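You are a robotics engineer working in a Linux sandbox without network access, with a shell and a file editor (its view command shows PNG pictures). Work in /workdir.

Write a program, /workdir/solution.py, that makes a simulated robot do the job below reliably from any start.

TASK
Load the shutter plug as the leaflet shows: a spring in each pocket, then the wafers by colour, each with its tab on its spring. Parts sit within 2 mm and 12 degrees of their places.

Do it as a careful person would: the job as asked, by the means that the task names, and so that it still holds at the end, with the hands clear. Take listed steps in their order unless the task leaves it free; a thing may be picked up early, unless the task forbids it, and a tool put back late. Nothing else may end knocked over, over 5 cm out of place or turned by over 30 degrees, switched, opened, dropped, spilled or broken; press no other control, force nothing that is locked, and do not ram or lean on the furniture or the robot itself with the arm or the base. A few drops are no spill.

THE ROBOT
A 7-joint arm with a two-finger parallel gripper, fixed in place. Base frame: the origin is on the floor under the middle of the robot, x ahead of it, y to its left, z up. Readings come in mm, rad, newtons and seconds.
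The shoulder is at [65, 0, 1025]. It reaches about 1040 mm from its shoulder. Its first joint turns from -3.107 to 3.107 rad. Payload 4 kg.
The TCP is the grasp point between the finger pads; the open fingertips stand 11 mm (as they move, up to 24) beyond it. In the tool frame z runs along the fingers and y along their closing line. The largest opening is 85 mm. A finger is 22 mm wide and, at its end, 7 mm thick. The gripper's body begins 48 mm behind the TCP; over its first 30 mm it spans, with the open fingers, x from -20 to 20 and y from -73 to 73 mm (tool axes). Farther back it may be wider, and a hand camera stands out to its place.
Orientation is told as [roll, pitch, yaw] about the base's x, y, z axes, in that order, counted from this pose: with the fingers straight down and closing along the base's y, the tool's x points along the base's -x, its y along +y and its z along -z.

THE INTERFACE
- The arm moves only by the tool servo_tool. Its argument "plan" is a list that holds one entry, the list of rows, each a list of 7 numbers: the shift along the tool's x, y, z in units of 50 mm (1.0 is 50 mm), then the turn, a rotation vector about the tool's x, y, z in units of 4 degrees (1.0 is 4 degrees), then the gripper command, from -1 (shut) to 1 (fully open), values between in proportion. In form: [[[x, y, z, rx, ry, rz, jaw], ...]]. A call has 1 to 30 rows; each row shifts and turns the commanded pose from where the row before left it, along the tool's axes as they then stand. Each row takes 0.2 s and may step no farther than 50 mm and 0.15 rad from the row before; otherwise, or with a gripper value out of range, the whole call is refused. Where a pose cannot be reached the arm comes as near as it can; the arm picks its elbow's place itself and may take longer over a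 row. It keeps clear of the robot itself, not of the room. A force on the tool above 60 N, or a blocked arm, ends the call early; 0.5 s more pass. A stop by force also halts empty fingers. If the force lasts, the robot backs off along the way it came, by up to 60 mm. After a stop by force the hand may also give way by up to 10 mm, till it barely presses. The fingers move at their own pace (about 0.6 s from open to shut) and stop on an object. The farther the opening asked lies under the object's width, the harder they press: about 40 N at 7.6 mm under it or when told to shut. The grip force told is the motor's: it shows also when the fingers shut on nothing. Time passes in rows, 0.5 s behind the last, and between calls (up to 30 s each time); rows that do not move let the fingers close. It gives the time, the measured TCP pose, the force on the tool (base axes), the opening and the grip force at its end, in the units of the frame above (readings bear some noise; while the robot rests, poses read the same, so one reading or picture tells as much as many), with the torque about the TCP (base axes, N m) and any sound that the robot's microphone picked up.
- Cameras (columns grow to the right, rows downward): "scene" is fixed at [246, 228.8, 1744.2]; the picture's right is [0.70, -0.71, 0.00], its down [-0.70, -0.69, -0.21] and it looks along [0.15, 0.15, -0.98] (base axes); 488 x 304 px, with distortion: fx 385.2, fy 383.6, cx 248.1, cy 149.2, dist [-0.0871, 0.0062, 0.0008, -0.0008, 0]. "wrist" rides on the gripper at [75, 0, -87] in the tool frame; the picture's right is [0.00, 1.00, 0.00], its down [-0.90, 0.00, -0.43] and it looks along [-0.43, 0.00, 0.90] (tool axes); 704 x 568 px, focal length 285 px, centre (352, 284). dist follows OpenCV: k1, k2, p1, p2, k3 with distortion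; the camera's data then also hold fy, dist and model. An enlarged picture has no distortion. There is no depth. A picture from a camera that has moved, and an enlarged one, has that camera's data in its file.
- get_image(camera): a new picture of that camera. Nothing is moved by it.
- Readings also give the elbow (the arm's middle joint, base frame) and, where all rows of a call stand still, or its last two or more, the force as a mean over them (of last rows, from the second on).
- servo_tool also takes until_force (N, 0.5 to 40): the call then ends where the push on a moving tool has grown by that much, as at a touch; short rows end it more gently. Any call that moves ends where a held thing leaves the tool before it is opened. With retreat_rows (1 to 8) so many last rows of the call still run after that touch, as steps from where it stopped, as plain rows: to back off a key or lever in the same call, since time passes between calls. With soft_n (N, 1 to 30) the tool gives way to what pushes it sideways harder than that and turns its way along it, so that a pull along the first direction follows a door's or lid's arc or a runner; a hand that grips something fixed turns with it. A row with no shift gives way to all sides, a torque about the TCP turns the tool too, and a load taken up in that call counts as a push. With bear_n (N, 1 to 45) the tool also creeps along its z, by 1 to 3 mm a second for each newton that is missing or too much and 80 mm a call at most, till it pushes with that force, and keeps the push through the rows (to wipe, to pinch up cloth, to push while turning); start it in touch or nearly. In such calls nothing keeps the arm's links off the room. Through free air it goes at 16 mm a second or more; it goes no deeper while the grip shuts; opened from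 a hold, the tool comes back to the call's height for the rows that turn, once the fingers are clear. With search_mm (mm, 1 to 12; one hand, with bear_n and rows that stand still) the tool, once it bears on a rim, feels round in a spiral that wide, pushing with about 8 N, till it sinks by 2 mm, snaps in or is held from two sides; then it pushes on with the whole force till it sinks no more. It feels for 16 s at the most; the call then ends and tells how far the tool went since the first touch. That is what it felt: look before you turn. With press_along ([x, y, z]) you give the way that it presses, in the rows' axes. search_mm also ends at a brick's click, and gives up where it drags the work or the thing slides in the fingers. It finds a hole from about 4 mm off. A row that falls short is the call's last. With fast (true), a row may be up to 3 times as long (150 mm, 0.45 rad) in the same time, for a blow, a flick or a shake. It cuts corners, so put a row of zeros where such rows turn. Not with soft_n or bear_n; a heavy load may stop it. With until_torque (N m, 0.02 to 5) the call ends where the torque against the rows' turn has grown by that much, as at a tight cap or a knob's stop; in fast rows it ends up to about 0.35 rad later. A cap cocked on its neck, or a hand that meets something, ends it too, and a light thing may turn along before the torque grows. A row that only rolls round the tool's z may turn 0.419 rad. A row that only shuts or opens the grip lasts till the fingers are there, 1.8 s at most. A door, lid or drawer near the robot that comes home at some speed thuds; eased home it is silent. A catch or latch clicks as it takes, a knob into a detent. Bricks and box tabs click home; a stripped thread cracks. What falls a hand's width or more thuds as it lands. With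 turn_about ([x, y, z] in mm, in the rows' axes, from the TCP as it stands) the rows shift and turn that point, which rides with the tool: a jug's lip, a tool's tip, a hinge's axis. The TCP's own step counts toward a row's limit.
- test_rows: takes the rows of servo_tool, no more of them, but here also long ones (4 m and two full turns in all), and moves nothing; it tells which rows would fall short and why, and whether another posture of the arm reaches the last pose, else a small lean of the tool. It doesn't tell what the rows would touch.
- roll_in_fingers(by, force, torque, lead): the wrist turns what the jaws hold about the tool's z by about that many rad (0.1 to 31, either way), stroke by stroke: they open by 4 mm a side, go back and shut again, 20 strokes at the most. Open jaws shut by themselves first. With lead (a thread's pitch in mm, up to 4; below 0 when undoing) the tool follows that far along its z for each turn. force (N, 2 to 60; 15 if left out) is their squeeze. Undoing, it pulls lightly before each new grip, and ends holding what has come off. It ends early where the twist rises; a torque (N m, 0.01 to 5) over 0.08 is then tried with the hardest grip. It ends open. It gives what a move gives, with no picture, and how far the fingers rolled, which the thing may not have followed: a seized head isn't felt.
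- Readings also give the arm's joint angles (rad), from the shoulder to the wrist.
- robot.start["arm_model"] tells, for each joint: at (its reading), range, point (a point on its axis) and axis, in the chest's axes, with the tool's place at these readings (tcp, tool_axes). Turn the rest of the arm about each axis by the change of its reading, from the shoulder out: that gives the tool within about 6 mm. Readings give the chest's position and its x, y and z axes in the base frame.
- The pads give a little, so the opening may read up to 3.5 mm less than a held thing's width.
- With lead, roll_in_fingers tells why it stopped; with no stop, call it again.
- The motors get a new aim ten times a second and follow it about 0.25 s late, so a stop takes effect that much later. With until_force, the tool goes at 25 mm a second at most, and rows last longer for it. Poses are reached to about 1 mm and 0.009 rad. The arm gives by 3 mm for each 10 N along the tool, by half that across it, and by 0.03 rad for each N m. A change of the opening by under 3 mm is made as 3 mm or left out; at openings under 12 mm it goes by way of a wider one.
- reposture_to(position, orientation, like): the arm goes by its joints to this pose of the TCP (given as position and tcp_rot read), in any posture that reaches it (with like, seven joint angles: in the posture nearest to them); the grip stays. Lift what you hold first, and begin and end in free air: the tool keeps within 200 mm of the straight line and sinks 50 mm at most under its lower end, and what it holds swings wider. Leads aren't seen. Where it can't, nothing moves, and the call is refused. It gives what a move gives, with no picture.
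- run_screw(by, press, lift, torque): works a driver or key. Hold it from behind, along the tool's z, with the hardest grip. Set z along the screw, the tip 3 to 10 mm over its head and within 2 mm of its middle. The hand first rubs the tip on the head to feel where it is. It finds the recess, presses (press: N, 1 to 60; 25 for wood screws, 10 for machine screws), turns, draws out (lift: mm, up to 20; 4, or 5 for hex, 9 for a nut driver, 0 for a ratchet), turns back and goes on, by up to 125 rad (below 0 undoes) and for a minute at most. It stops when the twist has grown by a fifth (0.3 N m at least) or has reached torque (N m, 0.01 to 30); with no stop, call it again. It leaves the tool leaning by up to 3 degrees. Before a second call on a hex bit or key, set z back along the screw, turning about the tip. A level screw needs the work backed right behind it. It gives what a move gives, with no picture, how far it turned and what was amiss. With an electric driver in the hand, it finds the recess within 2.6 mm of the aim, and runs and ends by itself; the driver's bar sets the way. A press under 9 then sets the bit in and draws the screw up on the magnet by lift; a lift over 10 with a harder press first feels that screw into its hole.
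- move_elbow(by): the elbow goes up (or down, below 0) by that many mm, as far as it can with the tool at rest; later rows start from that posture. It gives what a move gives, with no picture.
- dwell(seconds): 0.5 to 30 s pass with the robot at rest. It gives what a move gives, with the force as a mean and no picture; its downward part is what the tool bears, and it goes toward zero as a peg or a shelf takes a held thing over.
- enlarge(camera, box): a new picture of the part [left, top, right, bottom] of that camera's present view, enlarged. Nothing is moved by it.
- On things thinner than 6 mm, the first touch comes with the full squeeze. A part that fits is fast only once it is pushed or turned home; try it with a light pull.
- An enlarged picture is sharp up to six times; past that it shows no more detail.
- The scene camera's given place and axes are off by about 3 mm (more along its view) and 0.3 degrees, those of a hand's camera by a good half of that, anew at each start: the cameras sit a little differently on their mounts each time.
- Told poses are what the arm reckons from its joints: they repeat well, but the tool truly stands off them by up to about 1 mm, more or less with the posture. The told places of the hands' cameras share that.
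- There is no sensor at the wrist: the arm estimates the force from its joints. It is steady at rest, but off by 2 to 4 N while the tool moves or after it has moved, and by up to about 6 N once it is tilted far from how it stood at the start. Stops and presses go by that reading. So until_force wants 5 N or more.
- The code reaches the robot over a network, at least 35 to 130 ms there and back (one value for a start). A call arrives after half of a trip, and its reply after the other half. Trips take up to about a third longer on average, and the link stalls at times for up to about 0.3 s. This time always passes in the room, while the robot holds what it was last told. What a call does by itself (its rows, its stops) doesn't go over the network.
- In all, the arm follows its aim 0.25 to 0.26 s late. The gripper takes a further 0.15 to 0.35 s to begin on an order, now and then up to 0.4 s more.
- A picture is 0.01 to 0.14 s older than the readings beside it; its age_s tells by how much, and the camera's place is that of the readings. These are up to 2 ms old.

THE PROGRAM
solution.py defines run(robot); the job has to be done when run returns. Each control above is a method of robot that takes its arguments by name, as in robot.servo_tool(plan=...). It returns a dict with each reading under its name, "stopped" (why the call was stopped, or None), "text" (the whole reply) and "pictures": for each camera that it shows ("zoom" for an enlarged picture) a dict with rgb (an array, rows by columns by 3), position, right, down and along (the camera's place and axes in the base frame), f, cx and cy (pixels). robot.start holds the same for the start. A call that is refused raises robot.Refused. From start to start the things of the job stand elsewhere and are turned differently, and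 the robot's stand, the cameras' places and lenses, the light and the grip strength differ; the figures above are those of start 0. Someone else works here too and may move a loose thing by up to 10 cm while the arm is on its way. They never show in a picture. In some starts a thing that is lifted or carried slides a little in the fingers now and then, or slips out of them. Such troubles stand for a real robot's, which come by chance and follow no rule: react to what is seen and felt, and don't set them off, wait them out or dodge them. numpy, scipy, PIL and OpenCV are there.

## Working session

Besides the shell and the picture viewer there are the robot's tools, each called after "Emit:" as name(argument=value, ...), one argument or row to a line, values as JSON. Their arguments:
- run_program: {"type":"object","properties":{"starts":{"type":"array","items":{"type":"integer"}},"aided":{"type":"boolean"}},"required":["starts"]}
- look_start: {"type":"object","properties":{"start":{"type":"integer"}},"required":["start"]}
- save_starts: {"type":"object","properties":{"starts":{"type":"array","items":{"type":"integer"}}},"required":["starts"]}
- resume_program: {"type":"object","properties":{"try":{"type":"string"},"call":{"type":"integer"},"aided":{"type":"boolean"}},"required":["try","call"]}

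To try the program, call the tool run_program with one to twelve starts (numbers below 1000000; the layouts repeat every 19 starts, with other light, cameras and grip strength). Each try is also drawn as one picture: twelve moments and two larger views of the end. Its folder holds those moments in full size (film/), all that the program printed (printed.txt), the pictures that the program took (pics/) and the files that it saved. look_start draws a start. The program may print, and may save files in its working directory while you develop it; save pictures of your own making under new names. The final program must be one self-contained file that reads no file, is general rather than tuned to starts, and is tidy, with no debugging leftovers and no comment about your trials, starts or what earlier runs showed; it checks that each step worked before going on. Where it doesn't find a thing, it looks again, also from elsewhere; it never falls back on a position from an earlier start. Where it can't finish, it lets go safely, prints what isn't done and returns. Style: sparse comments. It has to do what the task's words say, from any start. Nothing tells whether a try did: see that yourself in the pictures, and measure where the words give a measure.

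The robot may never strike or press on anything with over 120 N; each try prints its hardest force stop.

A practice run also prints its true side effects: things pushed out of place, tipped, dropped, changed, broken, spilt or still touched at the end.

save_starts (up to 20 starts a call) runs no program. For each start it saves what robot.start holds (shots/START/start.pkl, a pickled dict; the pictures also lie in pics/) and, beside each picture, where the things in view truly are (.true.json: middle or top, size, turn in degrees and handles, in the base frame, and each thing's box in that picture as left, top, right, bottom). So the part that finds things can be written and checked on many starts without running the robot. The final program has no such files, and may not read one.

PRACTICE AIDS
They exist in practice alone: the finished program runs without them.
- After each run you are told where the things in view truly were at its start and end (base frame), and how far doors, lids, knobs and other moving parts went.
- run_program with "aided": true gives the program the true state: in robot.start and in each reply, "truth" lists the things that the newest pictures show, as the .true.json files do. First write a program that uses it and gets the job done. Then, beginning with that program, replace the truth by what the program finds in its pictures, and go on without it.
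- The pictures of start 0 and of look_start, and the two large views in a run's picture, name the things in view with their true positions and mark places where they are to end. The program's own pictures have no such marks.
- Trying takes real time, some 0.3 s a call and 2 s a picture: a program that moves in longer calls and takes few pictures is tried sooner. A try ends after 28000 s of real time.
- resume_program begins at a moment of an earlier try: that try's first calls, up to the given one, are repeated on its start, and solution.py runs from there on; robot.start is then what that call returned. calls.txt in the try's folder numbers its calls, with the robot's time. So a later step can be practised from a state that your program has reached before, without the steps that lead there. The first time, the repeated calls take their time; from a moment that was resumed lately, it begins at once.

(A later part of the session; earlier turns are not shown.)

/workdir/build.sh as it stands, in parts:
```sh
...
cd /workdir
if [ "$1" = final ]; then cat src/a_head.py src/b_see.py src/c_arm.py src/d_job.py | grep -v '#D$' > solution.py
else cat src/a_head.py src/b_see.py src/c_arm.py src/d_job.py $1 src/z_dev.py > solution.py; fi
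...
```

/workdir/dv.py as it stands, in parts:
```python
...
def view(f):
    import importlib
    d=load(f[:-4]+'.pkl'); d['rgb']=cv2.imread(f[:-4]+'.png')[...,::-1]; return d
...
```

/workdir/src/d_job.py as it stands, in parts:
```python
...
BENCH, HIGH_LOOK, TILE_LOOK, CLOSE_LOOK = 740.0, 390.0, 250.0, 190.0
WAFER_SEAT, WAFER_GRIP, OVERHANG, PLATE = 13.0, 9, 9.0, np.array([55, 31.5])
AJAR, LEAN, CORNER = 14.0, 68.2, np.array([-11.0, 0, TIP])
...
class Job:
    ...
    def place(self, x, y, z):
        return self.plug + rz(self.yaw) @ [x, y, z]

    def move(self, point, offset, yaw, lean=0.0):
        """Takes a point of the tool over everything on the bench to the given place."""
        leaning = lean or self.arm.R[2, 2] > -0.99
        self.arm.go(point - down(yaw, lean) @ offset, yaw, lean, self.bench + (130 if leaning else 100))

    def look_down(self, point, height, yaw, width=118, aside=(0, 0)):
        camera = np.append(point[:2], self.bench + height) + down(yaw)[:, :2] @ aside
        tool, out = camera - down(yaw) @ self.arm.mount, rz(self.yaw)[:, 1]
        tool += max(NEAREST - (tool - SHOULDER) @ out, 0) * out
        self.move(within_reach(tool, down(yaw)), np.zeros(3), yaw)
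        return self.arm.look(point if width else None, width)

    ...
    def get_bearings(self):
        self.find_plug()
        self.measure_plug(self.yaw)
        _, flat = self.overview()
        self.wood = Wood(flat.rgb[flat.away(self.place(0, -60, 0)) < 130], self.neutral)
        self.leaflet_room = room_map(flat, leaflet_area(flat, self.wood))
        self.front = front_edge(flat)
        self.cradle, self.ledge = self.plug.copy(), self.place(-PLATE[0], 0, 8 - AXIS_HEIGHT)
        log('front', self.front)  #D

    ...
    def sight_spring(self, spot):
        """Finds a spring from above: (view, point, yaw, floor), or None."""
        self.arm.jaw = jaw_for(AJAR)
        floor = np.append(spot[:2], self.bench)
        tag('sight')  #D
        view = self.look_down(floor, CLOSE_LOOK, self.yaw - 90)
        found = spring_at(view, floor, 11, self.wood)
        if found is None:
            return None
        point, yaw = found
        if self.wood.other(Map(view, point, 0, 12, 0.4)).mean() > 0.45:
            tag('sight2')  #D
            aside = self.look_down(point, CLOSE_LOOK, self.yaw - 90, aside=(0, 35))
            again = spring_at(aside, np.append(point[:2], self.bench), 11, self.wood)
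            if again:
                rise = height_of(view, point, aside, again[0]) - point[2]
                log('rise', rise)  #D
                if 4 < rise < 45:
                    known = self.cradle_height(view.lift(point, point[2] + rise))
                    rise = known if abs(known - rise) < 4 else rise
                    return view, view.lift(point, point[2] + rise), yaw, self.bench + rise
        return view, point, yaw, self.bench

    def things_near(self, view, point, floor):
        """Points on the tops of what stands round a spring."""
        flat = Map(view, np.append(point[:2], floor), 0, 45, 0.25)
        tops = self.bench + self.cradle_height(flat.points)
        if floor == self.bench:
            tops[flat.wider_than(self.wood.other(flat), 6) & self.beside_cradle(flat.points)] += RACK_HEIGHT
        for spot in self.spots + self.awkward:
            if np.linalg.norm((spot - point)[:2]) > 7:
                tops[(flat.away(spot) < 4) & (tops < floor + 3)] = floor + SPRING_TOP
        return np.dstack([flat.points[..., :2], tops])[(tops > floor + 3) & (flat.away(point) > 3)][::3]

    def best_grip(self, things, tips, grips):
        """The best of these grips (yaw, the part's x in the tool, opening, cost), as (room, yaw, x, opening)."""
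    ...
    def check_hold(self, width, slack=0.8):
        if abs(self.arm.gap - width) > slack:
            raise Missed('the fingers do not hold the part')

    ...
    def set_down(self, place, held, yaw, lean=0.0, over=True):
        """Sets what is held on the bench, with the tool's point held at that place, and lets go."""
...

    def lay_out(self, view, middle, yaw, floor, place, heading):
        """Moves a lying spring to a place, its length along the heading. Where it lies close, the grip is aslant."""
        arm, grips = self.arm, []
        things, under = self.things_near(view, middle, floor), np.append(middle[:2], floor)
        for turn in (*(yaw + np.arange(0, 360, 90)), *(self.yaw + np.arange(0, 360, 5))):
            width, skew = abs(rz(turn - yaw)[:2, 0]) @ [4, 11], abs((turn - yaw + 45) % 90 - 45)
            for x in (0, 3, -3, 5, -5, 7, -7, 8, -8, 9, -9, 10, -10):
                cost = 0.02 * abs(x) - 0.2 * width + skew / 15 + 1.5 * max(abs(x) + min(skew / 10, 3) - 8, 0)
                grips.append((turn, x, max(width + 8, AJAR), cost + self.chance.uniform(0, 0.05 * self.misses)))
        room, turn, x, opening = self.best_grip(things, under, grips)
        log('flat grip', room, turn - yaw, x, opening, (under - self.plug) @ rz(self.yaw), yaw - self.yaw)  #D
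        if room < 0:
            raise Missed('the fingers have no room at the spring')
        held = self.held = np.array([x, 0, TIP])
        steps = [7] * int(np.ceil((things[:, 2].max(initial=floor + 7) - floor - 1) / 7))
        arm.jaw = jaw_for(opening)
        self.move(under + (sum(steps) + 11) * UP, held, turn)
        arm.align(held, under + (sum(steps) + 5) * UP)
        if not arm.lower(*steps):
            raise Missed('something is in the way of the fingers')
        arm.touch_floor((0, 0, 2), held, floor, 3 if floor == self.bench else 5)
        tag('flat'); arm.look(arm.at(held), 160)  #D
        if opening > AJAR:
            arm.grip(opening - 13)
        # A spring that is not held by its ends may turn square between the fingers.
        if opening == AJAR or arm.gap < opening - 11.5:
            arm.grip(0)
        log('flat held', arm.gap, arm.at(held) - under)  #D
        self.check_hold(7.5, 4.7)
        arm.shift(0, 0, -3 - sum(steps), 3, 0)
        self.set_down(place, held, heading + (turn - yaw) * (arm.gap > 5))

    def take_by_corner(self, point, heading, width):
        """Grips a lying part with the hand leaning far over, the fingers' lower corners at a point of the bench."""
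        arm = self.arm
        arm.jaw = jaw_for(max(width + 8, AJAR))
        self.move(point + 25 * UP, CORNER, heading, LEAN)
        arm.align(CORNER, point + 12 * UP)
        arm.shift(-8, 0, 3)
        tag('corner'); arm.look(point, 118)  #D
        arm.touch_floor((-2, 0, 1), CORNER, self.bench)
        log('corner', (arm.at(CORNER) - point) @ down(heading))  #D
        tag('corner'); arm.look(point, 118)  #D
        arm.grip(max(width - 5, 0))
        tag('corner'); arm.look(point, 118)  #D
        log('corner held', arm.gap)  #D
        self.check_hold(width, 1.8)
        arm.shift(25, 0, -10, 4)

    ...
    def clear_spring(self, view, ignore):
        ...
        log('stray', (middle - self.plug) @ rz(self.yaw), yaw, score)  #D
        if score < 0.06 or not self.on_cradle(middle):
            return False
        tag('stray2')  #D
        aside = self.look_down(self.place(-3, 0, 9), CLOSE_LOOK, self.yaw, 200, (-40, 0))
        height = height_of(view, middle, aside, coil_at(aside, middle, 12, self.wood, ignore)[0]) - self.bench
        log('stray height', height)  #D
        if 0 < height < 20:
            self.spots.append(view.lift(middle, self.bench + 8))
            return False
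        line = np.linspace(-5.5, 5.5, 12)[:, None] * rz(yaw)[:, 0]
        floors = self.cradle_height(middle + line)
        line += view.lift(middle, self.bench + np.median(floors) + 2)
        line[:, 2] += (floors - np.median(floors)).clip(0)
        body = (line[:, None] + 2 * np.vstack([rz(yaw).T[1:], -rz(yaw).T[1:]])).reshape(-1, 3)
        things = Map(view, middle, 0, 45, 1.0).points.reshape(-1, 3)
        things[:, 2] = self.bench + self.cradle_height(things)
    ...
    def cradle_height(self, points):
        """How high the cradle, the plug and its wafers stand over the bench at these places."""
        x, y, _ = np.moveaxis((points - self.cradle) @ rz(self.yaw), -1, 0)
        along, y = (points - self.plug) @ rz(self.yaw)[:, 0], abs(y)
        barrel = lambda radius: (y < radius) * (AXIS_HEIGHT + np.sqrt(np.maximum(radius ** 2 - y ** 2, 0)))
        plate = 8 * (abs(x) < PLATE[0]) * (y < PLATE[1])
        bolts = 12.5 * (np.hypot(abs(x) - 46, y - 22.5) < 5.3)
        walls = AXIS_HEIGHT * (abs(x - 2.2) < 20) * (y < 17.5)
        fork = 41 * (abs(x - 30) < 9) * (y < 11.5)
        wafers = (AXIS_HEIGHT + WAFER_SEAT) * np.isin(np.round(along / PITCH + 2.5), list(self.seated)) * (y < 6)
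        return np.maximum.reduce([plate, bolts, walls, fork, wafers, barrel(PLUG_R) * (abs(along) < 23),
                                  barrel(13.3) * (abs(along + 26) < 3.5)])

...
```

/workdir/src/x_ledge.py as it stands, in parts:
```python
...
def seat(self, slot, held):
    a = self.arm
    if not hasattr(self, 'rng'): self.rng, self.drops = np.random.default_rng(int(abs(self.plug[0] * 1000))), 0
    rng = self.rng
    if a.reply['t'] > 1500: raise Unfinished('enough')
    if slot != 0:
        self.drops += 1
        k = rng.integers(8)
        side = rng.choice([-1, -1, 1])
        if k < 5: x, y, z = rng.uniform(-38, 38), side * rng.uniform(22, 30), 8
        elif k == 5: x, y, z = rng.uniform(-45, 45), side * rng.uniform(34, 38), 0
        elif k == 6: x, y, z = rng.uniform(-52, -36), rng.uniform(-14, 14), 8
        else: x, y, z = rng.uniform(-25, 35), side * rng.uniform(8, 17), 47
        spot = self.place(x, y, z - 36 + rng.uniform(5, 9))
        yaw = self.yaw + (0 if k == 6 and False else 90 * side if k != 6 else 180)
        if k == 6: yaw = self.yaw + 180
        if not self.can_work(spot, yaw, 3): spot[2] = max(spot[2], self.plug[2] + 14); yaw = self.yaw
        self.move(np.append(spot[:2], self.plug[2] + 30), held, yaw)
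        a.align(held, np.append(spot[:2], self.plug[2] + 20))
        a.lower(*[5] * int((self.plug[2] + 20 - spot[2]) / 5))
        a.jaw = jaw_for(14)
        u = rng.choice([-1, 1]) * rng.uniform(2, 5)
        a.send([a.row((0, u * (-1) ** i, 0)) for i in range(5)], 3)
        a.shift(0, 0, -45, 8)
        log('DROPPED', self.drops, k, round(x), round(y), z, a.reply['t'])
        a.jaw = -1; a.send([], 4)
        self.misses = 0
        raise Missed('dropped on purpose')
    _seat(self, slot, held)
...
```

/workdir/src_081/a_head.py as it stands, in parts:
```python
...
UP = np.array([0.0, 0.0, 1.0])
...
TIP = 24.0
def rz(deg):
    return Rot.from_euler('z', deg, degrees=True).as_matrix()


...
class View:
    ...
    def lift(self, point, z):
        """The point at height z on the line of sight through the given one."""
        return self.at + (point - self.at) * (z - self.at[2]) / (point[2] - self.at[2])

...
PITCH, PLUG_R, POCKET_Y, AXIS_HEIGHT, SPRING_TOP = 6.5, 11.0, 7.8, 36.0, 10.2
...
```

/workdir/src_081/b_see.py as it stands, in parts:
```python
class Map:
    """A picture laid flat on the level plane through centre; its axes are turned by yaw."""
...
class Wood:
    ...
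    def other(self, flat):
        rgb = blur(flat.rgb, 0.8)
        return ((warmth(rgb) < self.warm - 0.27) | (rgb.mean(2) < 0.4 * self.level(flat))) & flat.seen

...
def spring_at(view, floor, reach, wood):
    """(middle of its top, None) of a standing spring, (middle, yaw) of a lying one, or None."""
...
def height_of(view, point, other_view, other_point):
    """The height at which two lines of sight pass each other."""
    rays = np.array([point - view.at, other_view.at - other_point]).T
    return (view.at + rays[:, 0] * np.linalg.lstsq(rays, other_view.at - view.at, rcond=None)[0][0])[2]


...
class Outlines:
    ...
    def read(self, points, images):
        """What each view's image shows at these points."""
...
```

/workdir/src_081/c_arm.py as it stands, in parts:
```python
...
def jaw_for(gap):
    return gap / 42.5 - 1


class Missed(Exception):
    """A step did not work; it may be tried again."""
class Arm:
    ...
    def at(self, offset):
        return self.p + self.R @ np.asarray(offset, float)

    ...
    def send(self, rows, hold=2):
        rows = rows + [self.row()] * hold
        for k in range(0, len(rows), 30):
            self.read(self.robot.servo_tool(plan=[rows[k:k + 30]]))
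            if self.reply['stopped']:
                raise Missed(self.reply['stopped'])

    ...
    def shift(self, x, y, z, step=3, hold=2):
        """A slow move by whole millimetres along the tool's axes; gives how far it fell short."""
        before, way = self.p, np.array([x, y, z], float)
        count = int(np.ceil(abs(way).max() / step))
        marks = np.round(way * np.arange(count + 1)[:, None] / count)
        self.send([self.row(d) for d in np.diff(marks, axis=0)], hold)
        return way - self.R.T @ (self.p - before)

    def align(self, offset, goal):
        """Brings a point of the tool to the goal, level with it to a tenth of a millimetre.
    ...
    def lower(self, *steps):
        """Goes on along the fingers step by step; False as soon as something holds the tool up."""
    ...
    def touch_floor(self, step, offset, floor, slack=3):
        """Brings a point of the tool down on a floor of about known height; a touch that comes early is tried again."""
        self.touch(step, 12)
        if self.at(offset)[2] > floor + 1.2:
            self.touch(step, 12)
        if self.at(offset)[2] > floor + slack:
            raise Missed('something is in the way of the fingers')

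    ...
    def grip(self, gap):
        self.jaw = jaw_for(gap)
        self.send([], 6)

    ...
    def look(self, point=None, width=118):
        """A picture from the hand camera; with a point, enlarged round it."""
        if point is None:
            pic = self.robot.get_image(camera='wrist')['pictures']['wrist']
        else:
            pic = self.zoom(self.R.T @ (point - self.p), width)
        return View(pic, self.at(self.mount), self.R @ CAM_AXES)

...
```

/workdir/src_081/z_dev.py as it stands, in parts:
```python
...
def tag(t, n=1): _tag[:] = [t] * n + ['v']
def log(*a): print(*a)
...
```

```bash
cd /workdir && for s in 1 2 3 4 5 6 7 8; do echo "== $s"; grep "DROPPED\|FETCHED\|flat grip\|flat held\|MISSED\|^grip\|stray h\|stray grip\|Not done\|Trace" runs/084_start$s/log.txt | grep -v "dropped on purpose" | python3 -c "
import sys,re
for l in sys.stdin:
    l=re.sub(r'(\d+\.\d)\d+',r'\1',l.rstrip())
    if l.startswith('MISSED'): l=l.split('[')[0]
    if l.startswith('grip 4.0 '): continue
    print(('' if l.startswith('DROP') else '    ')+l[:110])
"; done
```

```text
== 1
    FETCHED 51.9 0
    FETCHED 99.6 0
DROPPED 1 1 -13 -23 8 123.1
    FETCHED 157.0 1
    MISSED stopped in row 3: the held thing left the tool; the commanded pose is now the measured one 
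    FETCHED 193.9 2
DROPPED 3 6 -40 0 8 220.7
    flat grip 1.6 87.1 8 19.1 [ -0.3 -22.1 -28.  ] 182.8
    flat held 11.1 [-0.1  1.2  0.5]
    FETCHED 366.1 1
DROPPED 4 4 -38 -30 8 396.0
    grip 2.2 123.1 0
    FETCHED 483.4 1
DROPPED 5 7 0 -16 47 497.0
    stray height 41.6
    stray grip 0.7 [ -5.8 -25.5   0.  ] 10.9 225
    stray held 11.1
    grip 0.0 243.1 0
    FETCHED 631.5 1
DROPPED 6 7 13 -9 47 650.2
    flat grip 4.0 -89.8 0 19.0 [ 14.2 -80.6 -36.  ] 89.8
    flat held 11.1 [-0.4  0.0  0.4]
    MISSED stopped in row 8: the held thing left the tool; the commanded pose is now the measured one 
    FETCHED 760.3 2
DROPPED 7 1 -17 -26 8 790.1
    FETCHED 868.7 1
DROPPED 8 4 -35 -26 8 896.1
    flat grip -4.3 -35.8 -5 17.6 [-29.3  -16.4 -28.  ] 65.8
    MISSED the fingers have no room at the spring 
    flat grip 4.0 -89.8 0 19.0 [  90.4 -141.2  -36.  ] 179.8
    flat held 11.1 [0.3 0.5 0.3]
    FETCHED 1068.2 2
DROPPED 9 2 -13 -22 8 1096.5
    flat grip -10.9 90 0 19.0 [-19.5 -22.3 -36.  ] 191.8
    MISSED the fingers have no room at the spring 
    flat grip 4.0 -89.8 0 19.0 [-324.2 -170.6  -36.  ] 89.8
    flat held 11.1 [-0.9  0.8  0.4]
    FETCHED 1265.7 2
DROPPED 10 1 -31 27 8 1294.1
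    flat grip 1.7 270 8 19.0 [-36.3  30.6 -28.  ] 164.8
    flat held 11.1 [0.5 0.1 0.4]
    FETCHED 1449.3 1
    MISSED stopped in row 16: the held thing left the tool; the commanded pose is now the measured one 
    flat grip -4.5 -35.8 -5 17.6 [-29.1  -16.6 -28.  ] 65.8
    MISSED the fingers have no room at the spring 
    flat grip 3.6 235.1 5 19.3 [-38.4 -44.7 -36.  ] 44.8
    flat held 4.1 [ 0.6 -0.1  0.5]
    FETCHED 1620.7 3
    Not done (enough). Counted from the blue end, springs [2, 3, 4, 5, 6] and wafers [1, 2, 3, 4, 5, 6] are not in
== 2
    FETCHED 57.1 0
    FETCHED 97.9 0
DROPPED 1 2 -30 -24 8 127.8
    grip -3.1 240.0 0
    FETCHED 209.9 1
DROPPED 2 2 28 -28 8 239.9
    grip -0.2 210.0 0
    FETCHED 326.2 1
DROPPED 3 0 1 -23 8 356.1
    grip 1.2 225.0 0
    FETCHED 441.7 1
DROPPED 4 0 21 -28 8 471.6
    FETCHED 550.5 1
DROPPED 5 3 -2 29 8 569.0
    flat grip 3.8 180 -8 14.0 [  1.9  41.3 -36.  ] 98.9
    flat held 4.0 [-0.4 -0.9 -0.2]
    MISSED stopped in row 8: the held thing left the tool; the commanded pose is now the measured one 
    flat grip 4.0 270 0 19.0 [  6.6 -87.8  -36.  ] 167.9
    flat held 11.2 [ 0.3 -0.1 -0.2]
    FETCHED 812.4 2
DROPPED 6 3 33 29 8 825.9
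    FETCHED 866.1 1
DROPPED 7 4 21 30 8 884.3
    flat grip 1.6 91.0 -9 19.0 [ 27.9  28.3 -28.  ] 188.9
    flat held 11.2 [-0.2   0.3  0.1]
    FETCHED 1034.3 1
DROPPED 8 2 12 -25 8 1059.1
    flat grip -0.8 90 5 19.0 [ 22.9 -23.6 -28.  ] 179.9
    MISSED the fingers have no room at the spring 
    FETCHED 1116.1 2
    MISSED stopped in row 4: the held thing left the tool; the commanded pose is now the measured one 
    flat grip 4.0 270 -3 19.0 [ 35.8  98.5 -36.  ] 65.9
    flat held 11.2 [0.2 0.5  0.6 ]
    FETCHED 1300.3 3
DROPPED 10 4 -2 -28 8 1328.8
    flat grip 4.0 -89.9 -8 19.0 [-12.8 -26.0 -28.  ] 164.9
    flat held 11.2 [ 0.6 -0.3 -0.0]
    FETCHED 1478.3 1
DROPPED 11 0 28 22 8 1496.7
    flat grip -1.1 90.0 5 19.0 [ 23.2 -23.4 -28.  ] 179.9
    MISSED the fingers have no room at the spring 
    flat grip -1.1 199.0 -10 15.3 [ 28.5  24.2 -28.  ] 80.9
    MISSED the fingers have no room at the spring 
    flat grip -0.4 90.0 5 19.0 [ 22.7 -23.4  -28.  ] 179.9
    MISSED the fingers have no room at the spring 
    FETCHED 1615.7 4
    Not done (enough). Counted from the blue end, springs [2, 3, 4, 5, 6] and wafers [1, 2, 3, 4, 5, 6] are not in
== 3
    FETCHED 53.3 0
    FETCHED 99.3 0
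    MISSED stopped in row 8: the held thing left the tool; the commanded pose is now the measured one 
    FETCHED 138.9 1
DROPPED 2 0 27 -24 8 168.9
    grip -1.2 215.9 0
    FETCHED 251.8 1
DROPPED 3 7 11 -10 47 265.6
    flat grip 4.0 180.9 0 14.0 [ 18.2 -51.9 -36.  ] 99.0
    flat held 4.0 [-0.4   0.4  0.4]
    MISSED stopped in row 18: the held thing left the tool; the commanded pose is now the measured one 
    flat grip 4.0 180 0 14.0 [ 18.6 -52.5 -36.  ] 99.0
    flat held 4.0 [0.6 0.7  0.3]
    MISSED stopped in row 3: the held thing left the tool; the commanded pose is now the measured one 
    FETCHED 417.5 3
    MISSED stopped in row 20: the held thing left the tool; the commanded pose is now the measured one 
    flat grip 4.0 -113.0 -5 19.6 [-69.4 -10.5 -36.  ] 123.0
    flat held 11.2 [0.1 0.2 0.5]
    FETCHED 565.9 4
DROPPED 5 7 11 -13 47 582.2
    flat grip 4.0 270 0 19.0 [-16.8 -79.5 -36.  ] 72.0
    flat held 11.2 [-0.4  0.3   0.5]
    FETCHED 722.4 1
DROPPED 6 1 21 -24 8 747.2
    flat grip 4.0 270 -8 19.0 [ 14.0 -24.7 -28.  ] 180.0
    flat held 11.2 [ 0.4 -0.1  0.7]
    FETCHED 903.8 1
DROPPED 7 7 -14 -10 47 920.1
    flat grip 4.0 270 0 19.0 [ -14.3 -104.0  -36.  ] 90.0
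    flat held 11.2 [-0.8 -0.0  0.6]
    FETCHED 1060.1 1
DROPPED 8 2 -26 -22 8 1085.0
    flat grip 4.0 89.9 0 19.0 [ -42.9 -149.4  -36.  ] 180.0
    flat held 11.2 [0.0 0.1 0.7]
    FETCHED 1218.9 1
DROPPED 9 7 10 -16 47 1232.7
    flat grip 1.0 153.9 8 16.4 [-27.4 -28.6 -28.  ] 126.0
    flat held 4.0 [ 0.5 -0.1   0.4]
    FETCHED 1382.8 1
DROPPED 10 0 20 28 8 1412.9
    MISSED stopped in row 30: the held thing left the tool; the commanded pose is now the measured one 
    flat grip 4.0 270 0 19.0 [ -27.8 -109.9   -36.  ] 99.0
    flat held 11.2 [0.6 0.1  0.4]
    FETCHED 1622.8 2
    Not done (enough). Counted from the blue end, springs [2, 3, 4, 5, 6] and wafers [1, 2, 3, 4, 5, 6] are not in
== 4
    grip 0.7 41.9 0.0
    FETCHED 50.0 0
    FETCHED 104.2 0
DROPPED 1 1 -5 -25 8 135.3
    FETCHED 168.7 1
DROPPED 2 2 -6 -28 8 196.7
    grip 3.3 224.9 0
    FETCHED 282.2 1
DROPPED 3 5 -26 35 0 295.6
    flat grip 4.0 -0.0 7 14.0 [-26.2  40.8 -36.  ] 90.0
    flat held 3.9 [ 0.1 -0.1 -0.5]
    FETCHED 451.5 1
DROPPED 4 5 -9 -34 0 482.2
    flat grip 4.0 90 5 19.0 [-14.1 -29.1 -28.  ] 180.0
    flat held 11.2 [ 0.2  0.5 -0.4 ]
    FETCHED 624.8 1
DROPPED 5 0 32 -23 8 654.1
    grip -3.7 209.9 0
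    FETCHED 742.9 1
DROPPED 6 6 -38 -5 8 774.7
    flat grip 1.4 90 8 19.0 [-13.2 -35.8 -36.  ] 180.0
    flat held 11.2 [-0.2  0.4 -0.5]
    FETCHED 916.1 1
DROPPED 7 4 9 -29 8 943.0
    grip -2.8 119.9 0
    FETCHED 1032.5 1
    MISSED stopped in row 10: the held thing left the tool; the commanded pose is now the measured one 
    flat grip 3.3 71.9 7 19.6 [ 15.5 -26.5 -28.  ] 213.0
    flat held 11.2 [-0.0  0.3 -0.3]
    FETCHED 1159.7 2
DROPPED 9 0 22 -29 8 1189.0
    MISSED stopped in row 4: the held thing left the tool; the commanded pose is now the measured one 
    grip 3.7 224.9 0.0
    FETCHED 1258.1 2
DROPPED 10 5 4 35 0 1291.4
    grip 0.3 44.9 0.0
    FETCHED 1341.1 1
DROPPED 11 6 -39 2 8 1370.5
    grip -2.2 158.9 0
    FETCHED 1455.1 1
DROPPED 12 0 -29 22 8 1474.1
    flat grip 1.7 -78.0 -10 19.5 [-46.2   8.3 -28.  ] 108.0
    flat held 11.5 [-0.1 -0.4 -0.3]
    MISSED the fingers do not hold the part 
    grip 0.7 221.9 0.0
    FETCHED 1634.2 2
    Not done (enough). Counted from the blue end, springs [2, 3, 4, 5, 6] and wafers [1, 2, 3, 4, 5, 6] are not in
== 5
    grip -0.8 134.9 0.0
    FETCHED 50.5 0
    FETCHED 149.2 0
DROPPED 1 2 -6 -25 8 173.7
    FETCHED 253.4 1
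DROPPED 2 3 30 -27 8 281.6
    FETCHED 310.3 1
DROPPED 3 5 -30 -36 0 339.8
    grip 0.1 224.9 0.0
    FETCHED 374.7 1
DROPPED 4 7 10 -11 47 391.1
    FETCHED 467.1 1
DROPPED 5 4 -31 -26 8 496.7
    FETCHED 583.5 1
DROPPED 6 1 -17 -24 8 611.8
    grip 3.7 224.9 0
    FETCHED 684.3 1
DROPPED 7 4 31 30 8 719.0
    flat grip 4.0 270 -5 19.0 [ 12.   -58.7 -36.  ] 111.0
    flat held 11.1 [ 0.1 -0.0 -0.0]
    FETCHED 867.8 1
DROPPED 8 4 -23 -28 8 892.2
    grip -6.3 209.9 0
    FETCHED 980.1 1
DROPPED 9 1 -11 -29 8 1009.7
    flat grip -6.1 56.9 -10 19.4 [ 23.8  26.2 -36.  ] 213.0
    MISSED the fingers have no room at the spring 
    flat grip 3.6 270 -8 19.0 [-13.0 -30.5 -28.  ] 168.0
    flat held 0.0 [1.1 0.6 3.1]
    MISSED the fingers do not hold the part 
    MISSED stopped in row 3: the held thing left the tool; the commanded pose is now the measured one 
    flat grip -10.9 270 0 19.0 [-19.6 -23.7 -36.  ] 63.0
    MISSED the fingers have no room at the spring 
    flat grip -10.9 270 -3 19.0 [-19.2 -23.6  -36.  ] 66.0
    MISSED the fingers have no room at the spring 
    FETCHED 1159.2 6
DROPPED 10 7 9 -14 47 1176.7
    flat grip -10.9 270 0 19.0 [-19.2 -22.9 -36.  ] 66.0
    MISSED the fingers have no room at the spring 
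    flat grip 2.4 -99.0 -3 19.4 [-13.2 -29.6  -28.  ] 174.0
    flat held 11.1 [ 0.6  0.2 -0.0]
    FETCHED 1356.6 2
DROPPED 11 1 30 -30 8 1386.1
    flat grip -4.4 56.9 -3 19.4 [-19.7 -40.9 -36.  ] 213.0
    MISSED the fingers have no room at the spring 
    flat grip 1.2 66.9 -10 19.6 [ 24.1  26.1 -28.  ] 213.0
    flat held 0.0 [-0.6  0.2 -0.5]
    MISSED the fingers do not hold the part 
    grip 1.7 209.9 0
    FETCHED 1539.5 3
    Not done (enough). Counted from the blue end, springs [2, 3, 4, 5, 6] and wafers [1, 2, 3, 4, 5, 6] are not in
== 6
    FETCHED 52.8 0
    FETCHED 95.8 0
DROPPED 1 6 -36 -8 8 125.3
    grip -4.2 117.0 0
    FETCHED 219.6 1
DROPPED 2 5 27 -37 0 248.3
    grip 2.8 225.0 0.0
    FETCHED 282.1 1
DROPPED 3 4 11 -24 8 308.4
    grip 3.0 225.0 0
    FETCHED 392.4 1
DROPPED 4 6 -41 -6 8 423.1
    flat grip -2.4 265.0 0 19.3 [-41.1  -1.1 -28.  ] 89.9
    MISSED the fingers have no room at the spring 
    FETCHED 485.6 2
DROPPED 5 2 -28 -24 8 510.2
    grip -1.7 237.0 0
    FETCHED 599.4 1
DROPPED 6 3 12 -30 8 626.7
    flat grip -2.4 270 0 19.0 [-41.1  -1.0 -28.  ] 89.9
    MISSED the fingers have no room at the spring 
    FETCHED 724.1 2
DROPPED 7 5 -8 -38 0 750.3
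    grip 3.3 225.0 0.0
    FETCHED 781.5 1
DROPPED 8 5 14 -37 0 810.6
    grip 2.1 225.0 0.0
    FETCHED 845.6 1
DROPPED 9 4 -10 -23 8 866.8
    flat grip 1.9 75.0 7 19.6 [-16.2  -23.4 -28.  ] 194.9
    flat held 11.5 [ 0.4 -0.7   0.2]
    FETCHED 1009.2 1
DROPPED 10 0 -14 -25 8 1039.1
    flat grip -2.1 265.0 0 19.3 [-41.2  -0.8 -28.  ] 89.9
    MISSED the fingers have no room at the spring 
    flat grip 0.7 103.0 7 19.6 [-20.3 -22.1 -28.  ] 161.9
    flat held 11.5 [0.7 0.4 0.4]
    FETCHED 1199.1 2
DROPPED 11 2 -28 28 8 1234.1
    grip 0.7 30.0 0
    FETCHED 1342.8 1
DROPPED 12 3 29 30 8 1372.7
    flat grip -2.4 270 0 19.0 [-41.3  -1.1  -28.  ] 89.9
    MISSED the fingers have no room at the spring 
    grip 2.8 57.0 0
    FETCHED 1495.2 2
DROPPED 13 1 26 -24 8 1522.5
    grip 2.7 231.0 0
    FETCHED 1610.0 1
    Not done (enough). Counted from the blue end, springs [2, 3, 4, 5, 6] and wafers [1, 2, 3, 4, 5, 6] are not in
== 7
    FETCHED 71.6 0
    FETCHED 118.9 0
DROPPED 1 0 32 -25 8 143.5
    FETCHED 189.2 1
DROPPED 2 3 19 -24 8 213.8
    grip 2.8 224.9 0
    FETCHED 294.4 1
DROPPED 3 0 -31 28 8 319.0
    grip 1.1 29.9 0
    FETCHED 407.0 1
DROPPED 4 0 -6 23 8 422.8
    FETCHED 462.9 1
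DROPPED 5 1 18 -27 8 489.0
    FETCHED 567.4 1
DROPPED 6 4 4 -22 8 597.7
    grip 1.4 224.9 0
    MISSED the fingers do not hold the part 
    flat grip 1.2 -100.0 -10 19.5 [ 26.9 -27.4 -28.  ] 180.0
    flat held 11.8 [-0.1  0.8 -0.5]
    FETCHED 779.3 2
DROPPED 7 1 27 -25 8 809.2
    flat grip -10.9 90 7 19.0 [ 14.6  -18.9 -36.  ] 180.0
    MISSED the fingers have no room at the spring 
    flat grip 0.7 90 10 19.0 [ 14.4 -19.1 -28.  ] 180.0
    MISSED something is in the way of the fingers 
    flat grip 2.5 77.9 7 19.5 [ 17.4 -25.5 -28.  ] 207.0
    flat held 11.0 [ 0.1  0.0 -0.7]
    FETCHED 1033.0 3
DROPPED 8 1 29 -24 8 1057.6
    grip 0.4 245.9 0
    FETCHED 1140.7 1
DROPPED 9 1 -27 23 8 1165.4
    flat grip 0.4 90 10 19.0 [ 14.6 -18.8 -28.  ] 180.0
    MISSED something is in the way of the fingers 
    grip -0.5 56.9 0
    FETCHED 1306.2 2
DROPPED 10 6 -36 9 8 1333.0
    flat grip -1.2 14.9 -5 14.7 [ -1.7  46.4 -36.  ] 75.0
    MISSED the fingers have no room at the spring 
    flat grip 0.9 90 10 19.0 [ 14.6 -19.3 -28.  ] 180.0
    flat held 11.0 [ 0.9 -0.4 -0.7]
    FETCHED 1508.0 2
    Not done (enough). Counted from the blue end, springs [2, 3, 4, 5, 6] and wafers [1, 2, 3, 4, 5, 6] are not in
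== 8
    FETCHED 104.7 0
    FETCHED 155.2 0
DROPPED 1 4 -4 -22 8 179.7
    grip 1.0 225.0 0
    FETCHED 259.6 1
DROPPED 2 0 35 25 8 278.3
    flat grip 4.0 -9.9 0 14.0 [ 33.1  53.5 -36.  ] 89.9
    MISSED the arm did not get there 
    flat grip 4.0 -9.9 0 14.0 [ 33.    53.6 -36.  ] 89.9
    MISSED the arm did not get there 
    flat grip 4.0 -9.9 -3 14.0 [ 33.1  53.5 -36.  ] 89.9
    flat held 3.6 [1.5 1.0 1.0]
    MISSED stopped in row 21: the held thing left the tool; the commanded pose is now the measured one 
    flat grip 4.0 270 -5 19.0 [ 11.9 -57.1  -36.  ] 134.9
    flat held 11.2 [-0.2 -0.4   0.4]
    MISSED stopped in row 11: the held thing left the tool; the commanded pose is now the measured one 
    flat grip 4.0 90 0 19.0 [-12.8 -84.1 -36.  ] 179.9
    flat held 11.2 [-0.0  0.2  0.4]
    MISSED the fingers do not hold the part 
    FETCHED 649.3 6
    MISSED stopped in row 13: the held thing left the tool; the commanded pose is now the measured one 
    flat grip 4.0 0 3 14.0 [-63.4 -49.0 -36.  ] 44.9
    flat held 4.0 [-0.1  -0.2   0.1]
    FETCHED 789.6 7
DROPPED 4 5 -27 35 0 819.6
    flat grip 3.5 -119.9 5 19.5 [-14.9  41.0 -36.  ] 209.9
    flat held 4.0 [0.0 0.4 0.0]
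    FETCHED 989.9 1
DROPPED 5 1 35 -29 8 1018.1
    flat grip 4.0 90 0 19.0 [ 39.1 -57.1 -36.  ] 179.9
    flat held 11.2 [ 1.2 -0.2  0.3]
    FETCHED 1143.1 1
    MISSED stopped in row 5: the held thing left the tool; the commanded pose is now the measured one 
    flat grip 4.0 90 0 19.0 [  5.2 -81.5  -36.  ] 179.9
    flat held 11.2 [-0.1  0.1  0.6]
    FETCHED 1262.4 2
DROPPED 7 7 -13 -13 47 1278.5
    flat grip 3.8 7.0 -7 14.0 [-40.1 -45.2 -36.  ] 62.9
    flat held 4.0 [-0.2  0.6  0.2]
    MISSED stopped in row 3: the held thing left the tool; the commanded pose is now the measured one 
    flat grip 1.7 87.0 9 19.1 [-20.3 -35.0 -36.  ] 182.9
    flat held 11.2 [0.0 0.4 0.5]
    FETCHED 1486.6 2
DROPPED 8 7 26 -15 47 1505.3
    flat grip 4.0 270 0 19.0 [ 31.9 -94.4 -36.  ] 95.9
    flat held 11.2 [0.4 0.5 0.4]
    FETCHED 1633.1 1
    Not done (enough). Counted from the blue end, springs [2, 3, 4, 5, 6] and wafers [1, 2, 3, 4, 5, 6] are not in
```

```bash
cd /workdir && python3 - <<'E'
p='src/d_job.py'; s=open(p).read()
def rep(a,b,n=1):
    global s
    assert s.count(a)==n,(a,s.count(a))
    s=s.replace(a,b)
def block(start,end,new):
    global s
    i=s.index(start); j=s.index(end,i); s=s[:i]+new+s[j:]
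block("        point, yaw = found\n        if self.wood.other(Map(view, point, 0, 12, 0.4))","    def things_near(",'''        point, yaw = found
        rise = min(self.cradle_height(point), PLATE_HEIGHT)
        if self.wood.other(Map(view, point, 0, 12, 0.4)).mean() > 0.45:
            tag('sight2')  #D
            aside = self.look_down(point, CLOSE_LOOK, self.yaw - 90, aside=(0, 35))
            again = spring_at(aside, np.append(point[:2], self.bench), 11, self.wood)
            if again:
                seen = height_of(view, point, aside, again[0]) - point[2]
                log('rise', seen, rise)  #D
                rise = seen if rise + 4 < seen < 45 else rise
        return view, view.lift(point, point[2] + rise), yaw, self.bench + rise

''')
block("    def lay_out(self, view","    def take_by_corner(",'''    def lay_out(self, view, middle, yaw, floor, place, heading):
        """Moves a lying spring to a place, its length along the heading. Where it lies close, the grip is aslant."""
        arm, grips = self.arm, []
        things, under = self.things_near(view, middle, floor), np.append(middle[:2], floor)
        width = lambda turn: abs(rz(turn - yaw)[:2, 0]) @ [4, 11]
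        for turn in (*(yaw + np.arange(0, 360, 90)), *(self.yaw + np.arange(0, 360, 5))):
            skew, wide = abs((turn - yaw + 45) % 90 - 45), max(width(turn) + 8, AJAR)
            for x in (0, 3, -3, 5, -5, 7, -7, 8, -8, 9, -9, 10, -10):
                cost = 0.02 * abs(x) - 0.2 * width(turn) + skew / 15 + 1.5 * max(abs(x) + min(skew / 10, 3) - 8, 0)
                cost += self.chance.uniform(0, 0.1 * self.misses)
                grips += [(turn, x, wide, cost), (turn, x, wide - 4, cost + 1.5)]
        room, turn, x, opening = self.best_grip(things, under, grips)
        log('flat grip', room, turn - yaw, x, opening, (under - self.plug) @ rz(self.yaw), yaw - self.yaw)  #D
        if room < -2.5:
            raise Missed('the fingers have no room at the spring')
        held = self.held = np.array([x, 0, TIP])
        back = np.sign(x) * 2 * (room < 1.5 and abs(x) > 6)
        steps = [7] * int(np.ceil((things[:, 2].max(initial=floor + 7) - floor - 1) / 7))
        arm.jaw = jaw_for(opening)
        self.move(under + (sum(steps) + 11) * UP, held + [back, 0, 0], turn)
        arm.align(held + [back, 0, 0], under + (sum(steps) + 5) * UP)
        if not arm.lower(*steps):
            raise Missed('something is in the way of the fingers')
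        if back:
            arm.shift(back, 0, 0)
        arm.touch_floor((0, 0, 2), held, floor, 3 if floor == self.bench else 5)
        tag('flat'); arm.look(arm.at(held), 160)  #D
        if width(turn) > 6:
            arm.grip(width(turn) - 5)
        # A spring that is not held by its ends may turn square between the fingers.
        if width(turn) <= 6 or arm.gap < width(turn) - 3.5:
            arm.grip(0)
        log('flat held', arm.gap, arm.at(held) - under)  #D
        self.check_hold(7.5, 4.7)
        arm.shift(0, 0, -3 - sum(steps), 3, 0)
        self.set_down(place, held, heading + (turn - yaw) * (arm.gap > 5))

''')
rep("WAFER_SEAT, WAFER_GRIP, OVERHANG, PLATE = 13.0, 9, 9.0, np.array([55, 31.5])","WAFER_SEAT, WAFER_GRIP, OVERHANG = 13.0, 9, 9.0\nPLATE, PLATE_HEIGHT = np.array([55, 31.5]), 8.0")
rep("plate = 8 * (abs(x) < PLATE[0])","plate = PLATE_HEIGHT * (abs(x) < PLATE[0])")
rep("self.place(-PLATE[0], 0, 8 - AXIS_HEIGHT)","self.place(-PLATE[0], 0, PLATE_HEIGHT - AXIS_HEIGHT)")
rep("view.lift(middle, self.bench + 8))","view.lift(middle, self.bench + PLATE_HEIGHT))")
open(p,'w').write(s)
p='src/x_ledge.py'; s=open(p).read()
rep("        a.jaw = jaw_for(14)\n","        a.jaw = jaw_for(14); a.send([], 1)\n")
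rep("spot = self.place(x, y, z - 36 + rng.uniform(5, 9))","spot = self.place(x, y, z - 36 + rng.uniform(9, 20))")
rep("int(abs(self.plug[0] * 1000))","int(abs(self.plug[0] * 1000)) + 7")
open(p,'w').write(s)
E
./build.sh src/x_ledge.py; cat > /tmp/led.sh <<'E'
for d in runs/$1_start*; do echo "== $d"; grep "DROPPED\|FETCHED\|flat grip\|flat held\|MISSED\|^grip\|stray h\|stray grip\|Not done\|Trace" $d/log.txt | grep -v "dropped on purpose" | python3 -c "
import sys,re
out=''
for l in sys.stdin:
    l=re.sub(r'(\d+\.\d)\d+',r'\1',l.rstrip()); l=re.sub(' +',' ',l)
    if l.startswith('MISSED'): l='SLIP' if 'left the tool' in l else l.split('[')[0]
    if l.startswith('grip 4.0 '): continue
    if l.startswith('flat held'): l=l.split('[')[0]
    out+=('\n' if l.startswith('DROP') else ' | ')+l[:70].replace('flat ','').replace('DROPPED','D').replace('FETCHED','F')
print(out)
"; done
E
```

```text
1938 solution.py
```

Emit:
run_program(
  starts=[9,10,11,12,13,14,15,16],
)

```text
start 9: the program ran to its end; ended at 1551 s after 910 calls; force stops 0; side effects: none; picture: runs/085_start9/film.png
truly, at the start (base frame, mm): copper wafer middle [524.0, 286.0, 763.0], turned -39.0 degrees; brass wafer middle [437.0, 356.0, 763.0], turned -39.0 degrees
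truly, at the end (base frame, mm): brass wafer middle [458.0, 339.0, 763.0], turned -39.0 degrees; steel wafer middle [502.0, 304.0, 763.0], turned -39.0 degrees; steel wafer middle [480.0, 321.0, 763.0], turned -39.0 degrees; wafer spring middle [351.0, 373.0, 746.0], turned 11.0 degrees; copper wafer middle [524.0, 286.0, 763.0], turned -39.0 degrees; brass wafer middle [437.0, 356.0, 763.0], turned -39.0 degrees; shutter plug middle [495.0, 460.0, 776.0], turned -45.0 degrees; wafer holder middle [490.0, 312.0, 749.0], turned -39.0 degrees; spring holder middle [354.0, 559.0, 750.0], turned -45.0 degrees; leaflet middle [571.0, 711.0, 873.0], turned -45.0 degrees

start 10: the program ran to its end; ended at 1651 s after 925 calls; force stops 0; side effects: none; picture: runs/085_start10/film.png
truly, at the start (base frame, mm): brass wafer middle [593.0, 293.0, 763.0], turned -42.0 degrees; spring holder middle [354.0, 488.0, 750.0], turned -45.0 degrees
truly, at the end (base frame, mm): wafer spring middle [427.0, 322.0, 746.0], turned 0.0 degrees; brass wafer middle [614.0, 275.0, 763.0], turned -42.0 degrees; wafer spring middle [272.0, 453.0, 746.0], turned 58.0 degrees; steel wafer middle [655.0, 237.0, 763.0], turned -42.0 degrees; steel wafer middle [635.0, 256.0, 763.0], turned -42.0 degrees; copper wafer middle [676.0, 218.0, 763.0], turned -42.0 degrees; brass wafer middle [593.0, 293.0, 763.0], turned -42.0 degrees; shutter plug middle [495.0, 389.0, 776.0], turned -44.0 degrees; leaflet middle [597.0, 523.0, 873.0], turned -48.0 degrees; spring holder middle [354.0, 488.0, 750.0], turned -45.0 degrees; wafer holder middle [644.0, 245.0, 749.0], turned -42.0 degrees

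start 11: the program ran to its end; ended at 1654 s after 989 calls; force stops 0; side effects: none; picture: runs/085_start11/film.png
truly, at the start (base frame, mm): copper wafer middle [522.0, 134.0, 763.0], turned -18.0 degrees; spring holder middle [283.0, 488.0, 750.0], turned -45.0 degrees
truly, at the end (base frame, mm): brass wafer middle [415.0, 168.0, 763.0], turned -18.0 degrees; steel wafer middle [442.0, 160.0, 763.0], turned -18.0 degrees; wafer spring middle [345.0, 309.0, 746.0], turned -121.0 degrees; brass wafer middle [388.0, 177.0, 763.0], turned -18.0 degrees; shutter plug middle [425.0, 389.0, 776.0], turned -45.0 degrees; spring holder middle [283.0, 488.0, 750.0], turned -45.0 degrees; wafer holder middle [455.0, 154.0, 749.0], turned -18.0 degrees; leaflet middle [565.0, 588.0, 873.0], turned -53.0 degrees

start 12: the program ran to its end; ended at 1659 s after 936 calls; force stops 0; side effects: none; picture: runs/085_start12/film.png
truly, at the start (base frame, mm): spring holder middle [389.0, 453.0, 750.0], turned -45.0 degrees; shutter plug middle [530.0, 354.0, 776.0], turned -45.0 degrees
truly, at the end (base frame, mm): brass wafer middle [570.0, 180.0, 763.0], turned -28.0 degrees; steel wafer middle [595.0, 167.0, 763.0], turned -28.0 degrees; wafer spring middle [449.0, 273.0, 746.0], turned 151.0 degrees; brass wafer middle [546.0, 193.0, 763.0], turned -28.0 degrees; shutter plug middle [530.0, 354.0, 776.0], turned -45.0 degrees; spring holder middle [389.0, 453.0, 750.0], turned -45.0 degrees; wafer holder middle [607.0, 159.0, 749.0], turned -28.0 degrees; leaflet middle [602.0, 571.0, 873.0], turned -47.0 degrees

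start 13: the program ran to its end; ended at 1779 s after 1047 calls; force stops 0; side effects: none; picture: runs/085_start13/film.png
truly, at the start (base frame, mm): brass wafer middle [558.0, 290.0, 763.0], turned -76.0 degrees; steel wafer middle [572.0, 236.0, 763.0], turned -76.0 degrees; steel wafer middle [565.0, 263.0, 763.0], turned -76.0 degrees; copper wafer middle [578.0, 208.0, 763.0], turned -76.0 degrees; brass wafer middle [551.0, 317.0, 763.0], turned -76.0 degrees; spring holder middle [283.0, 488.0, 750.0], turned -45.0 degrees; shutter plug middle [424.0, 389.0, 776.0], turned -45.0 degrees; leaflet middle [611.0, 517.0, 873.0], turned -48.0 degrees
truly, at the end (base frame, mm): brass wafer middle [558.0, 290.0, 763.0], turned -76.0 degrees; steel wafer middle [572.0, 236.0, 763.0], turned -76.0 degrees; wafer spring middle [356.0, 323.0, 746.0], turned 89.0 degrees; steel wafer middle [565.0, 263.0, 763.0], turned -76.0 degrees; brass wafer middle [551.0, 317.0, 763.0], turned -76.0 degrees; shutter plug middle [424.0, 389.0, 776.0], turned -45.0 degrees; spring holder middle [283.0, 488.0, 750.0], turned -45.0 degrees; wafer holder middle [567.0, 249.0, 749.0], turned -76.0 degrees; leaflet middle [611.0, 517.0, 873.0], turned -48.0 degrees

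start 14: the program ran to its end; ended at 1869 s after 1144 calls; force stops 0; side effects: none; picture: runs/085_start14/film.png
truly, at the start (base frame, mm): brass wafer middle [379.0, 256.0, 763.0], turned -29.0 degrees; spring holder middle [319.0, 456.0, 750.0], turned -45.0 degrees; shutter plug middle [460.0, 354.0, 776.0], turned -45.0 degrees; wafer holder middle [440.0, 221.0, 749.0], turned -29.0 degrees
truly, at the end (base frame, mm): wafer spring middle [450.0, 396.0, 750.0], turned -46.0 degrees; brass wafer middle [404.0, 243.0, 763.0], turned -29.0 degrees; wafer spring middle [336.0, 316.0, 746.0], turned 122.0 degrees; steel wafer middle [453.0, 215.0, 763.0], turned -29.0 degrees; steel wafer middle [428.0, 229.0, 763.0], turned -29.0 degrees; copper wafer middle [477.0, 202.0, 763.0], turned -29.0 degrees; shutter plug middle [460.0, 354.0, 776.0], turned -45.0 degrees; spring holder middle [319.0, 456.0, 750.0], turned -45.0 degrees; wafer holder middle [440.0, 221.0, 749.0], turned -29.0 degrees; leaflet middle [584.0, 556.0, 873.0], turned -43.0 degrees

start 15: the program ran to its end; ended at 1538 s after 872 calls; force stops 0; side effects: none; picture: runs/085_start15/film.png
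truly, at the start (base frame, mm): wafer spring middle [245.0, 435.0, 746.0], turned -101.0 degrees; wafer spring middle [227.0, 418.0, 746.0], turned -177.0 degrees; brass wafer middle [374.0, 202.0, 763.0], turned -31.0 degrees; wafer holder middle [433.0, 164.0, 749.0], turned -31.0 degrees; shutter plug middle [460.0, 354.0, 776.0], turned -45.0 degrees
truly, at the end (base frame, mm): wafer spring middle [304.0, 258.0, 742.0], turned 44.0 degrees; brass wafer middle [398.0, 187.0, 763.0], turned -31.0 degrees; steel wafer middle [446.0, 158.0, 763.0], turned -31.0 degrees; steel wafer middle [422.0, 173.0, 763.0], turned -31.0 degrees; copper wafer middle [470.0, 144.0, 763.0], turned -31.0 degrees; wafer spring middle [336.0, 260.0, 746.0], turned -15.0 degrees; shutter plug middle [459.0, 354.0, 776.0], turned -45.0 degrees; wafer holder middle [433.0, 164.0, 749.0], turned -31.0 degrees; spring holder middle [318.0, 453.0, 750.0], turned -45.0 degrees; leaflet middle [551.0, 513.0, 873.0], turned -48.0 degrees

start 16: the program ran to its end; ended at 1539 s after 904 calls; force stops 0; side effects: none; picture: runs/085_start16/film.png
truly, at the start (base frame, mm): wafer spring middle [291.0, 619.0, 746.0], turned 119.0 degrees; copper wafer middle [715.0, 322.0, 763.0], turned -43.0 degrees; wafer spring middle [268.0, 589.0, 746.0], turned 127.0 degrees; brass wafer middle [634.0, 398.0, 763.0], turned -43.0 degrees; steel wafer middle [674.0, 360.0, 763.0], turned -43.0 degrees; steel wafer middle [654.0, 379.0, 763.0], turned -43.0 degrees; copper wafer middle [695.0, 341.0, 763.0], turned -43.0 degrees; brass wafer middle [613.0, 417.0, 763.0], turned -43.0 degrees; shutter plug middle [460.0, 424.0, 776.0], turned -45.0 degrees;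 spring holder middle [309.0, 372.0, 750.0], turned -41.0 degrees; wafer holder middle [663.0, 369.0, 749.0], turned -43.0 degrees; leaflet middle [543.0, 692.0, 873.0], turned -43.0 degrees
truly, at the end (base frame, mm): copper wafer middle [715.0, 322.0, 763.0], turned -43.0 degrees; brass wafer middle [634.0, 398.0, 763.0], turned -43.0 degrees; steel wafer middle [674.0, 360.0, 763.0], turned -43.0 degrees; wafer spring middle [423.0, 355.0, 742.0], turned -107.0 degrees; steel wafer middle [654.0, 379.0, 763.0], turned -43.0 degrees; copper wafer middle [695.0, 341.0, 763.0], turned -43.0 degrees; brass wafer middle [613.0, 417.0, 763.0], turned -43.0 degrees; shutter plug middle [460.0, 425.0, 776.0], turned -45.0 degrees; spring holder middle [309.0, 372.0, 750.0], turned -41.0 degrees; wafer holder middle [663.0, 369.0, 749.0], turned -43.0 degrees; leaflet middle [543.0, 692.0, 873.0], turned -43.0 degrees
```

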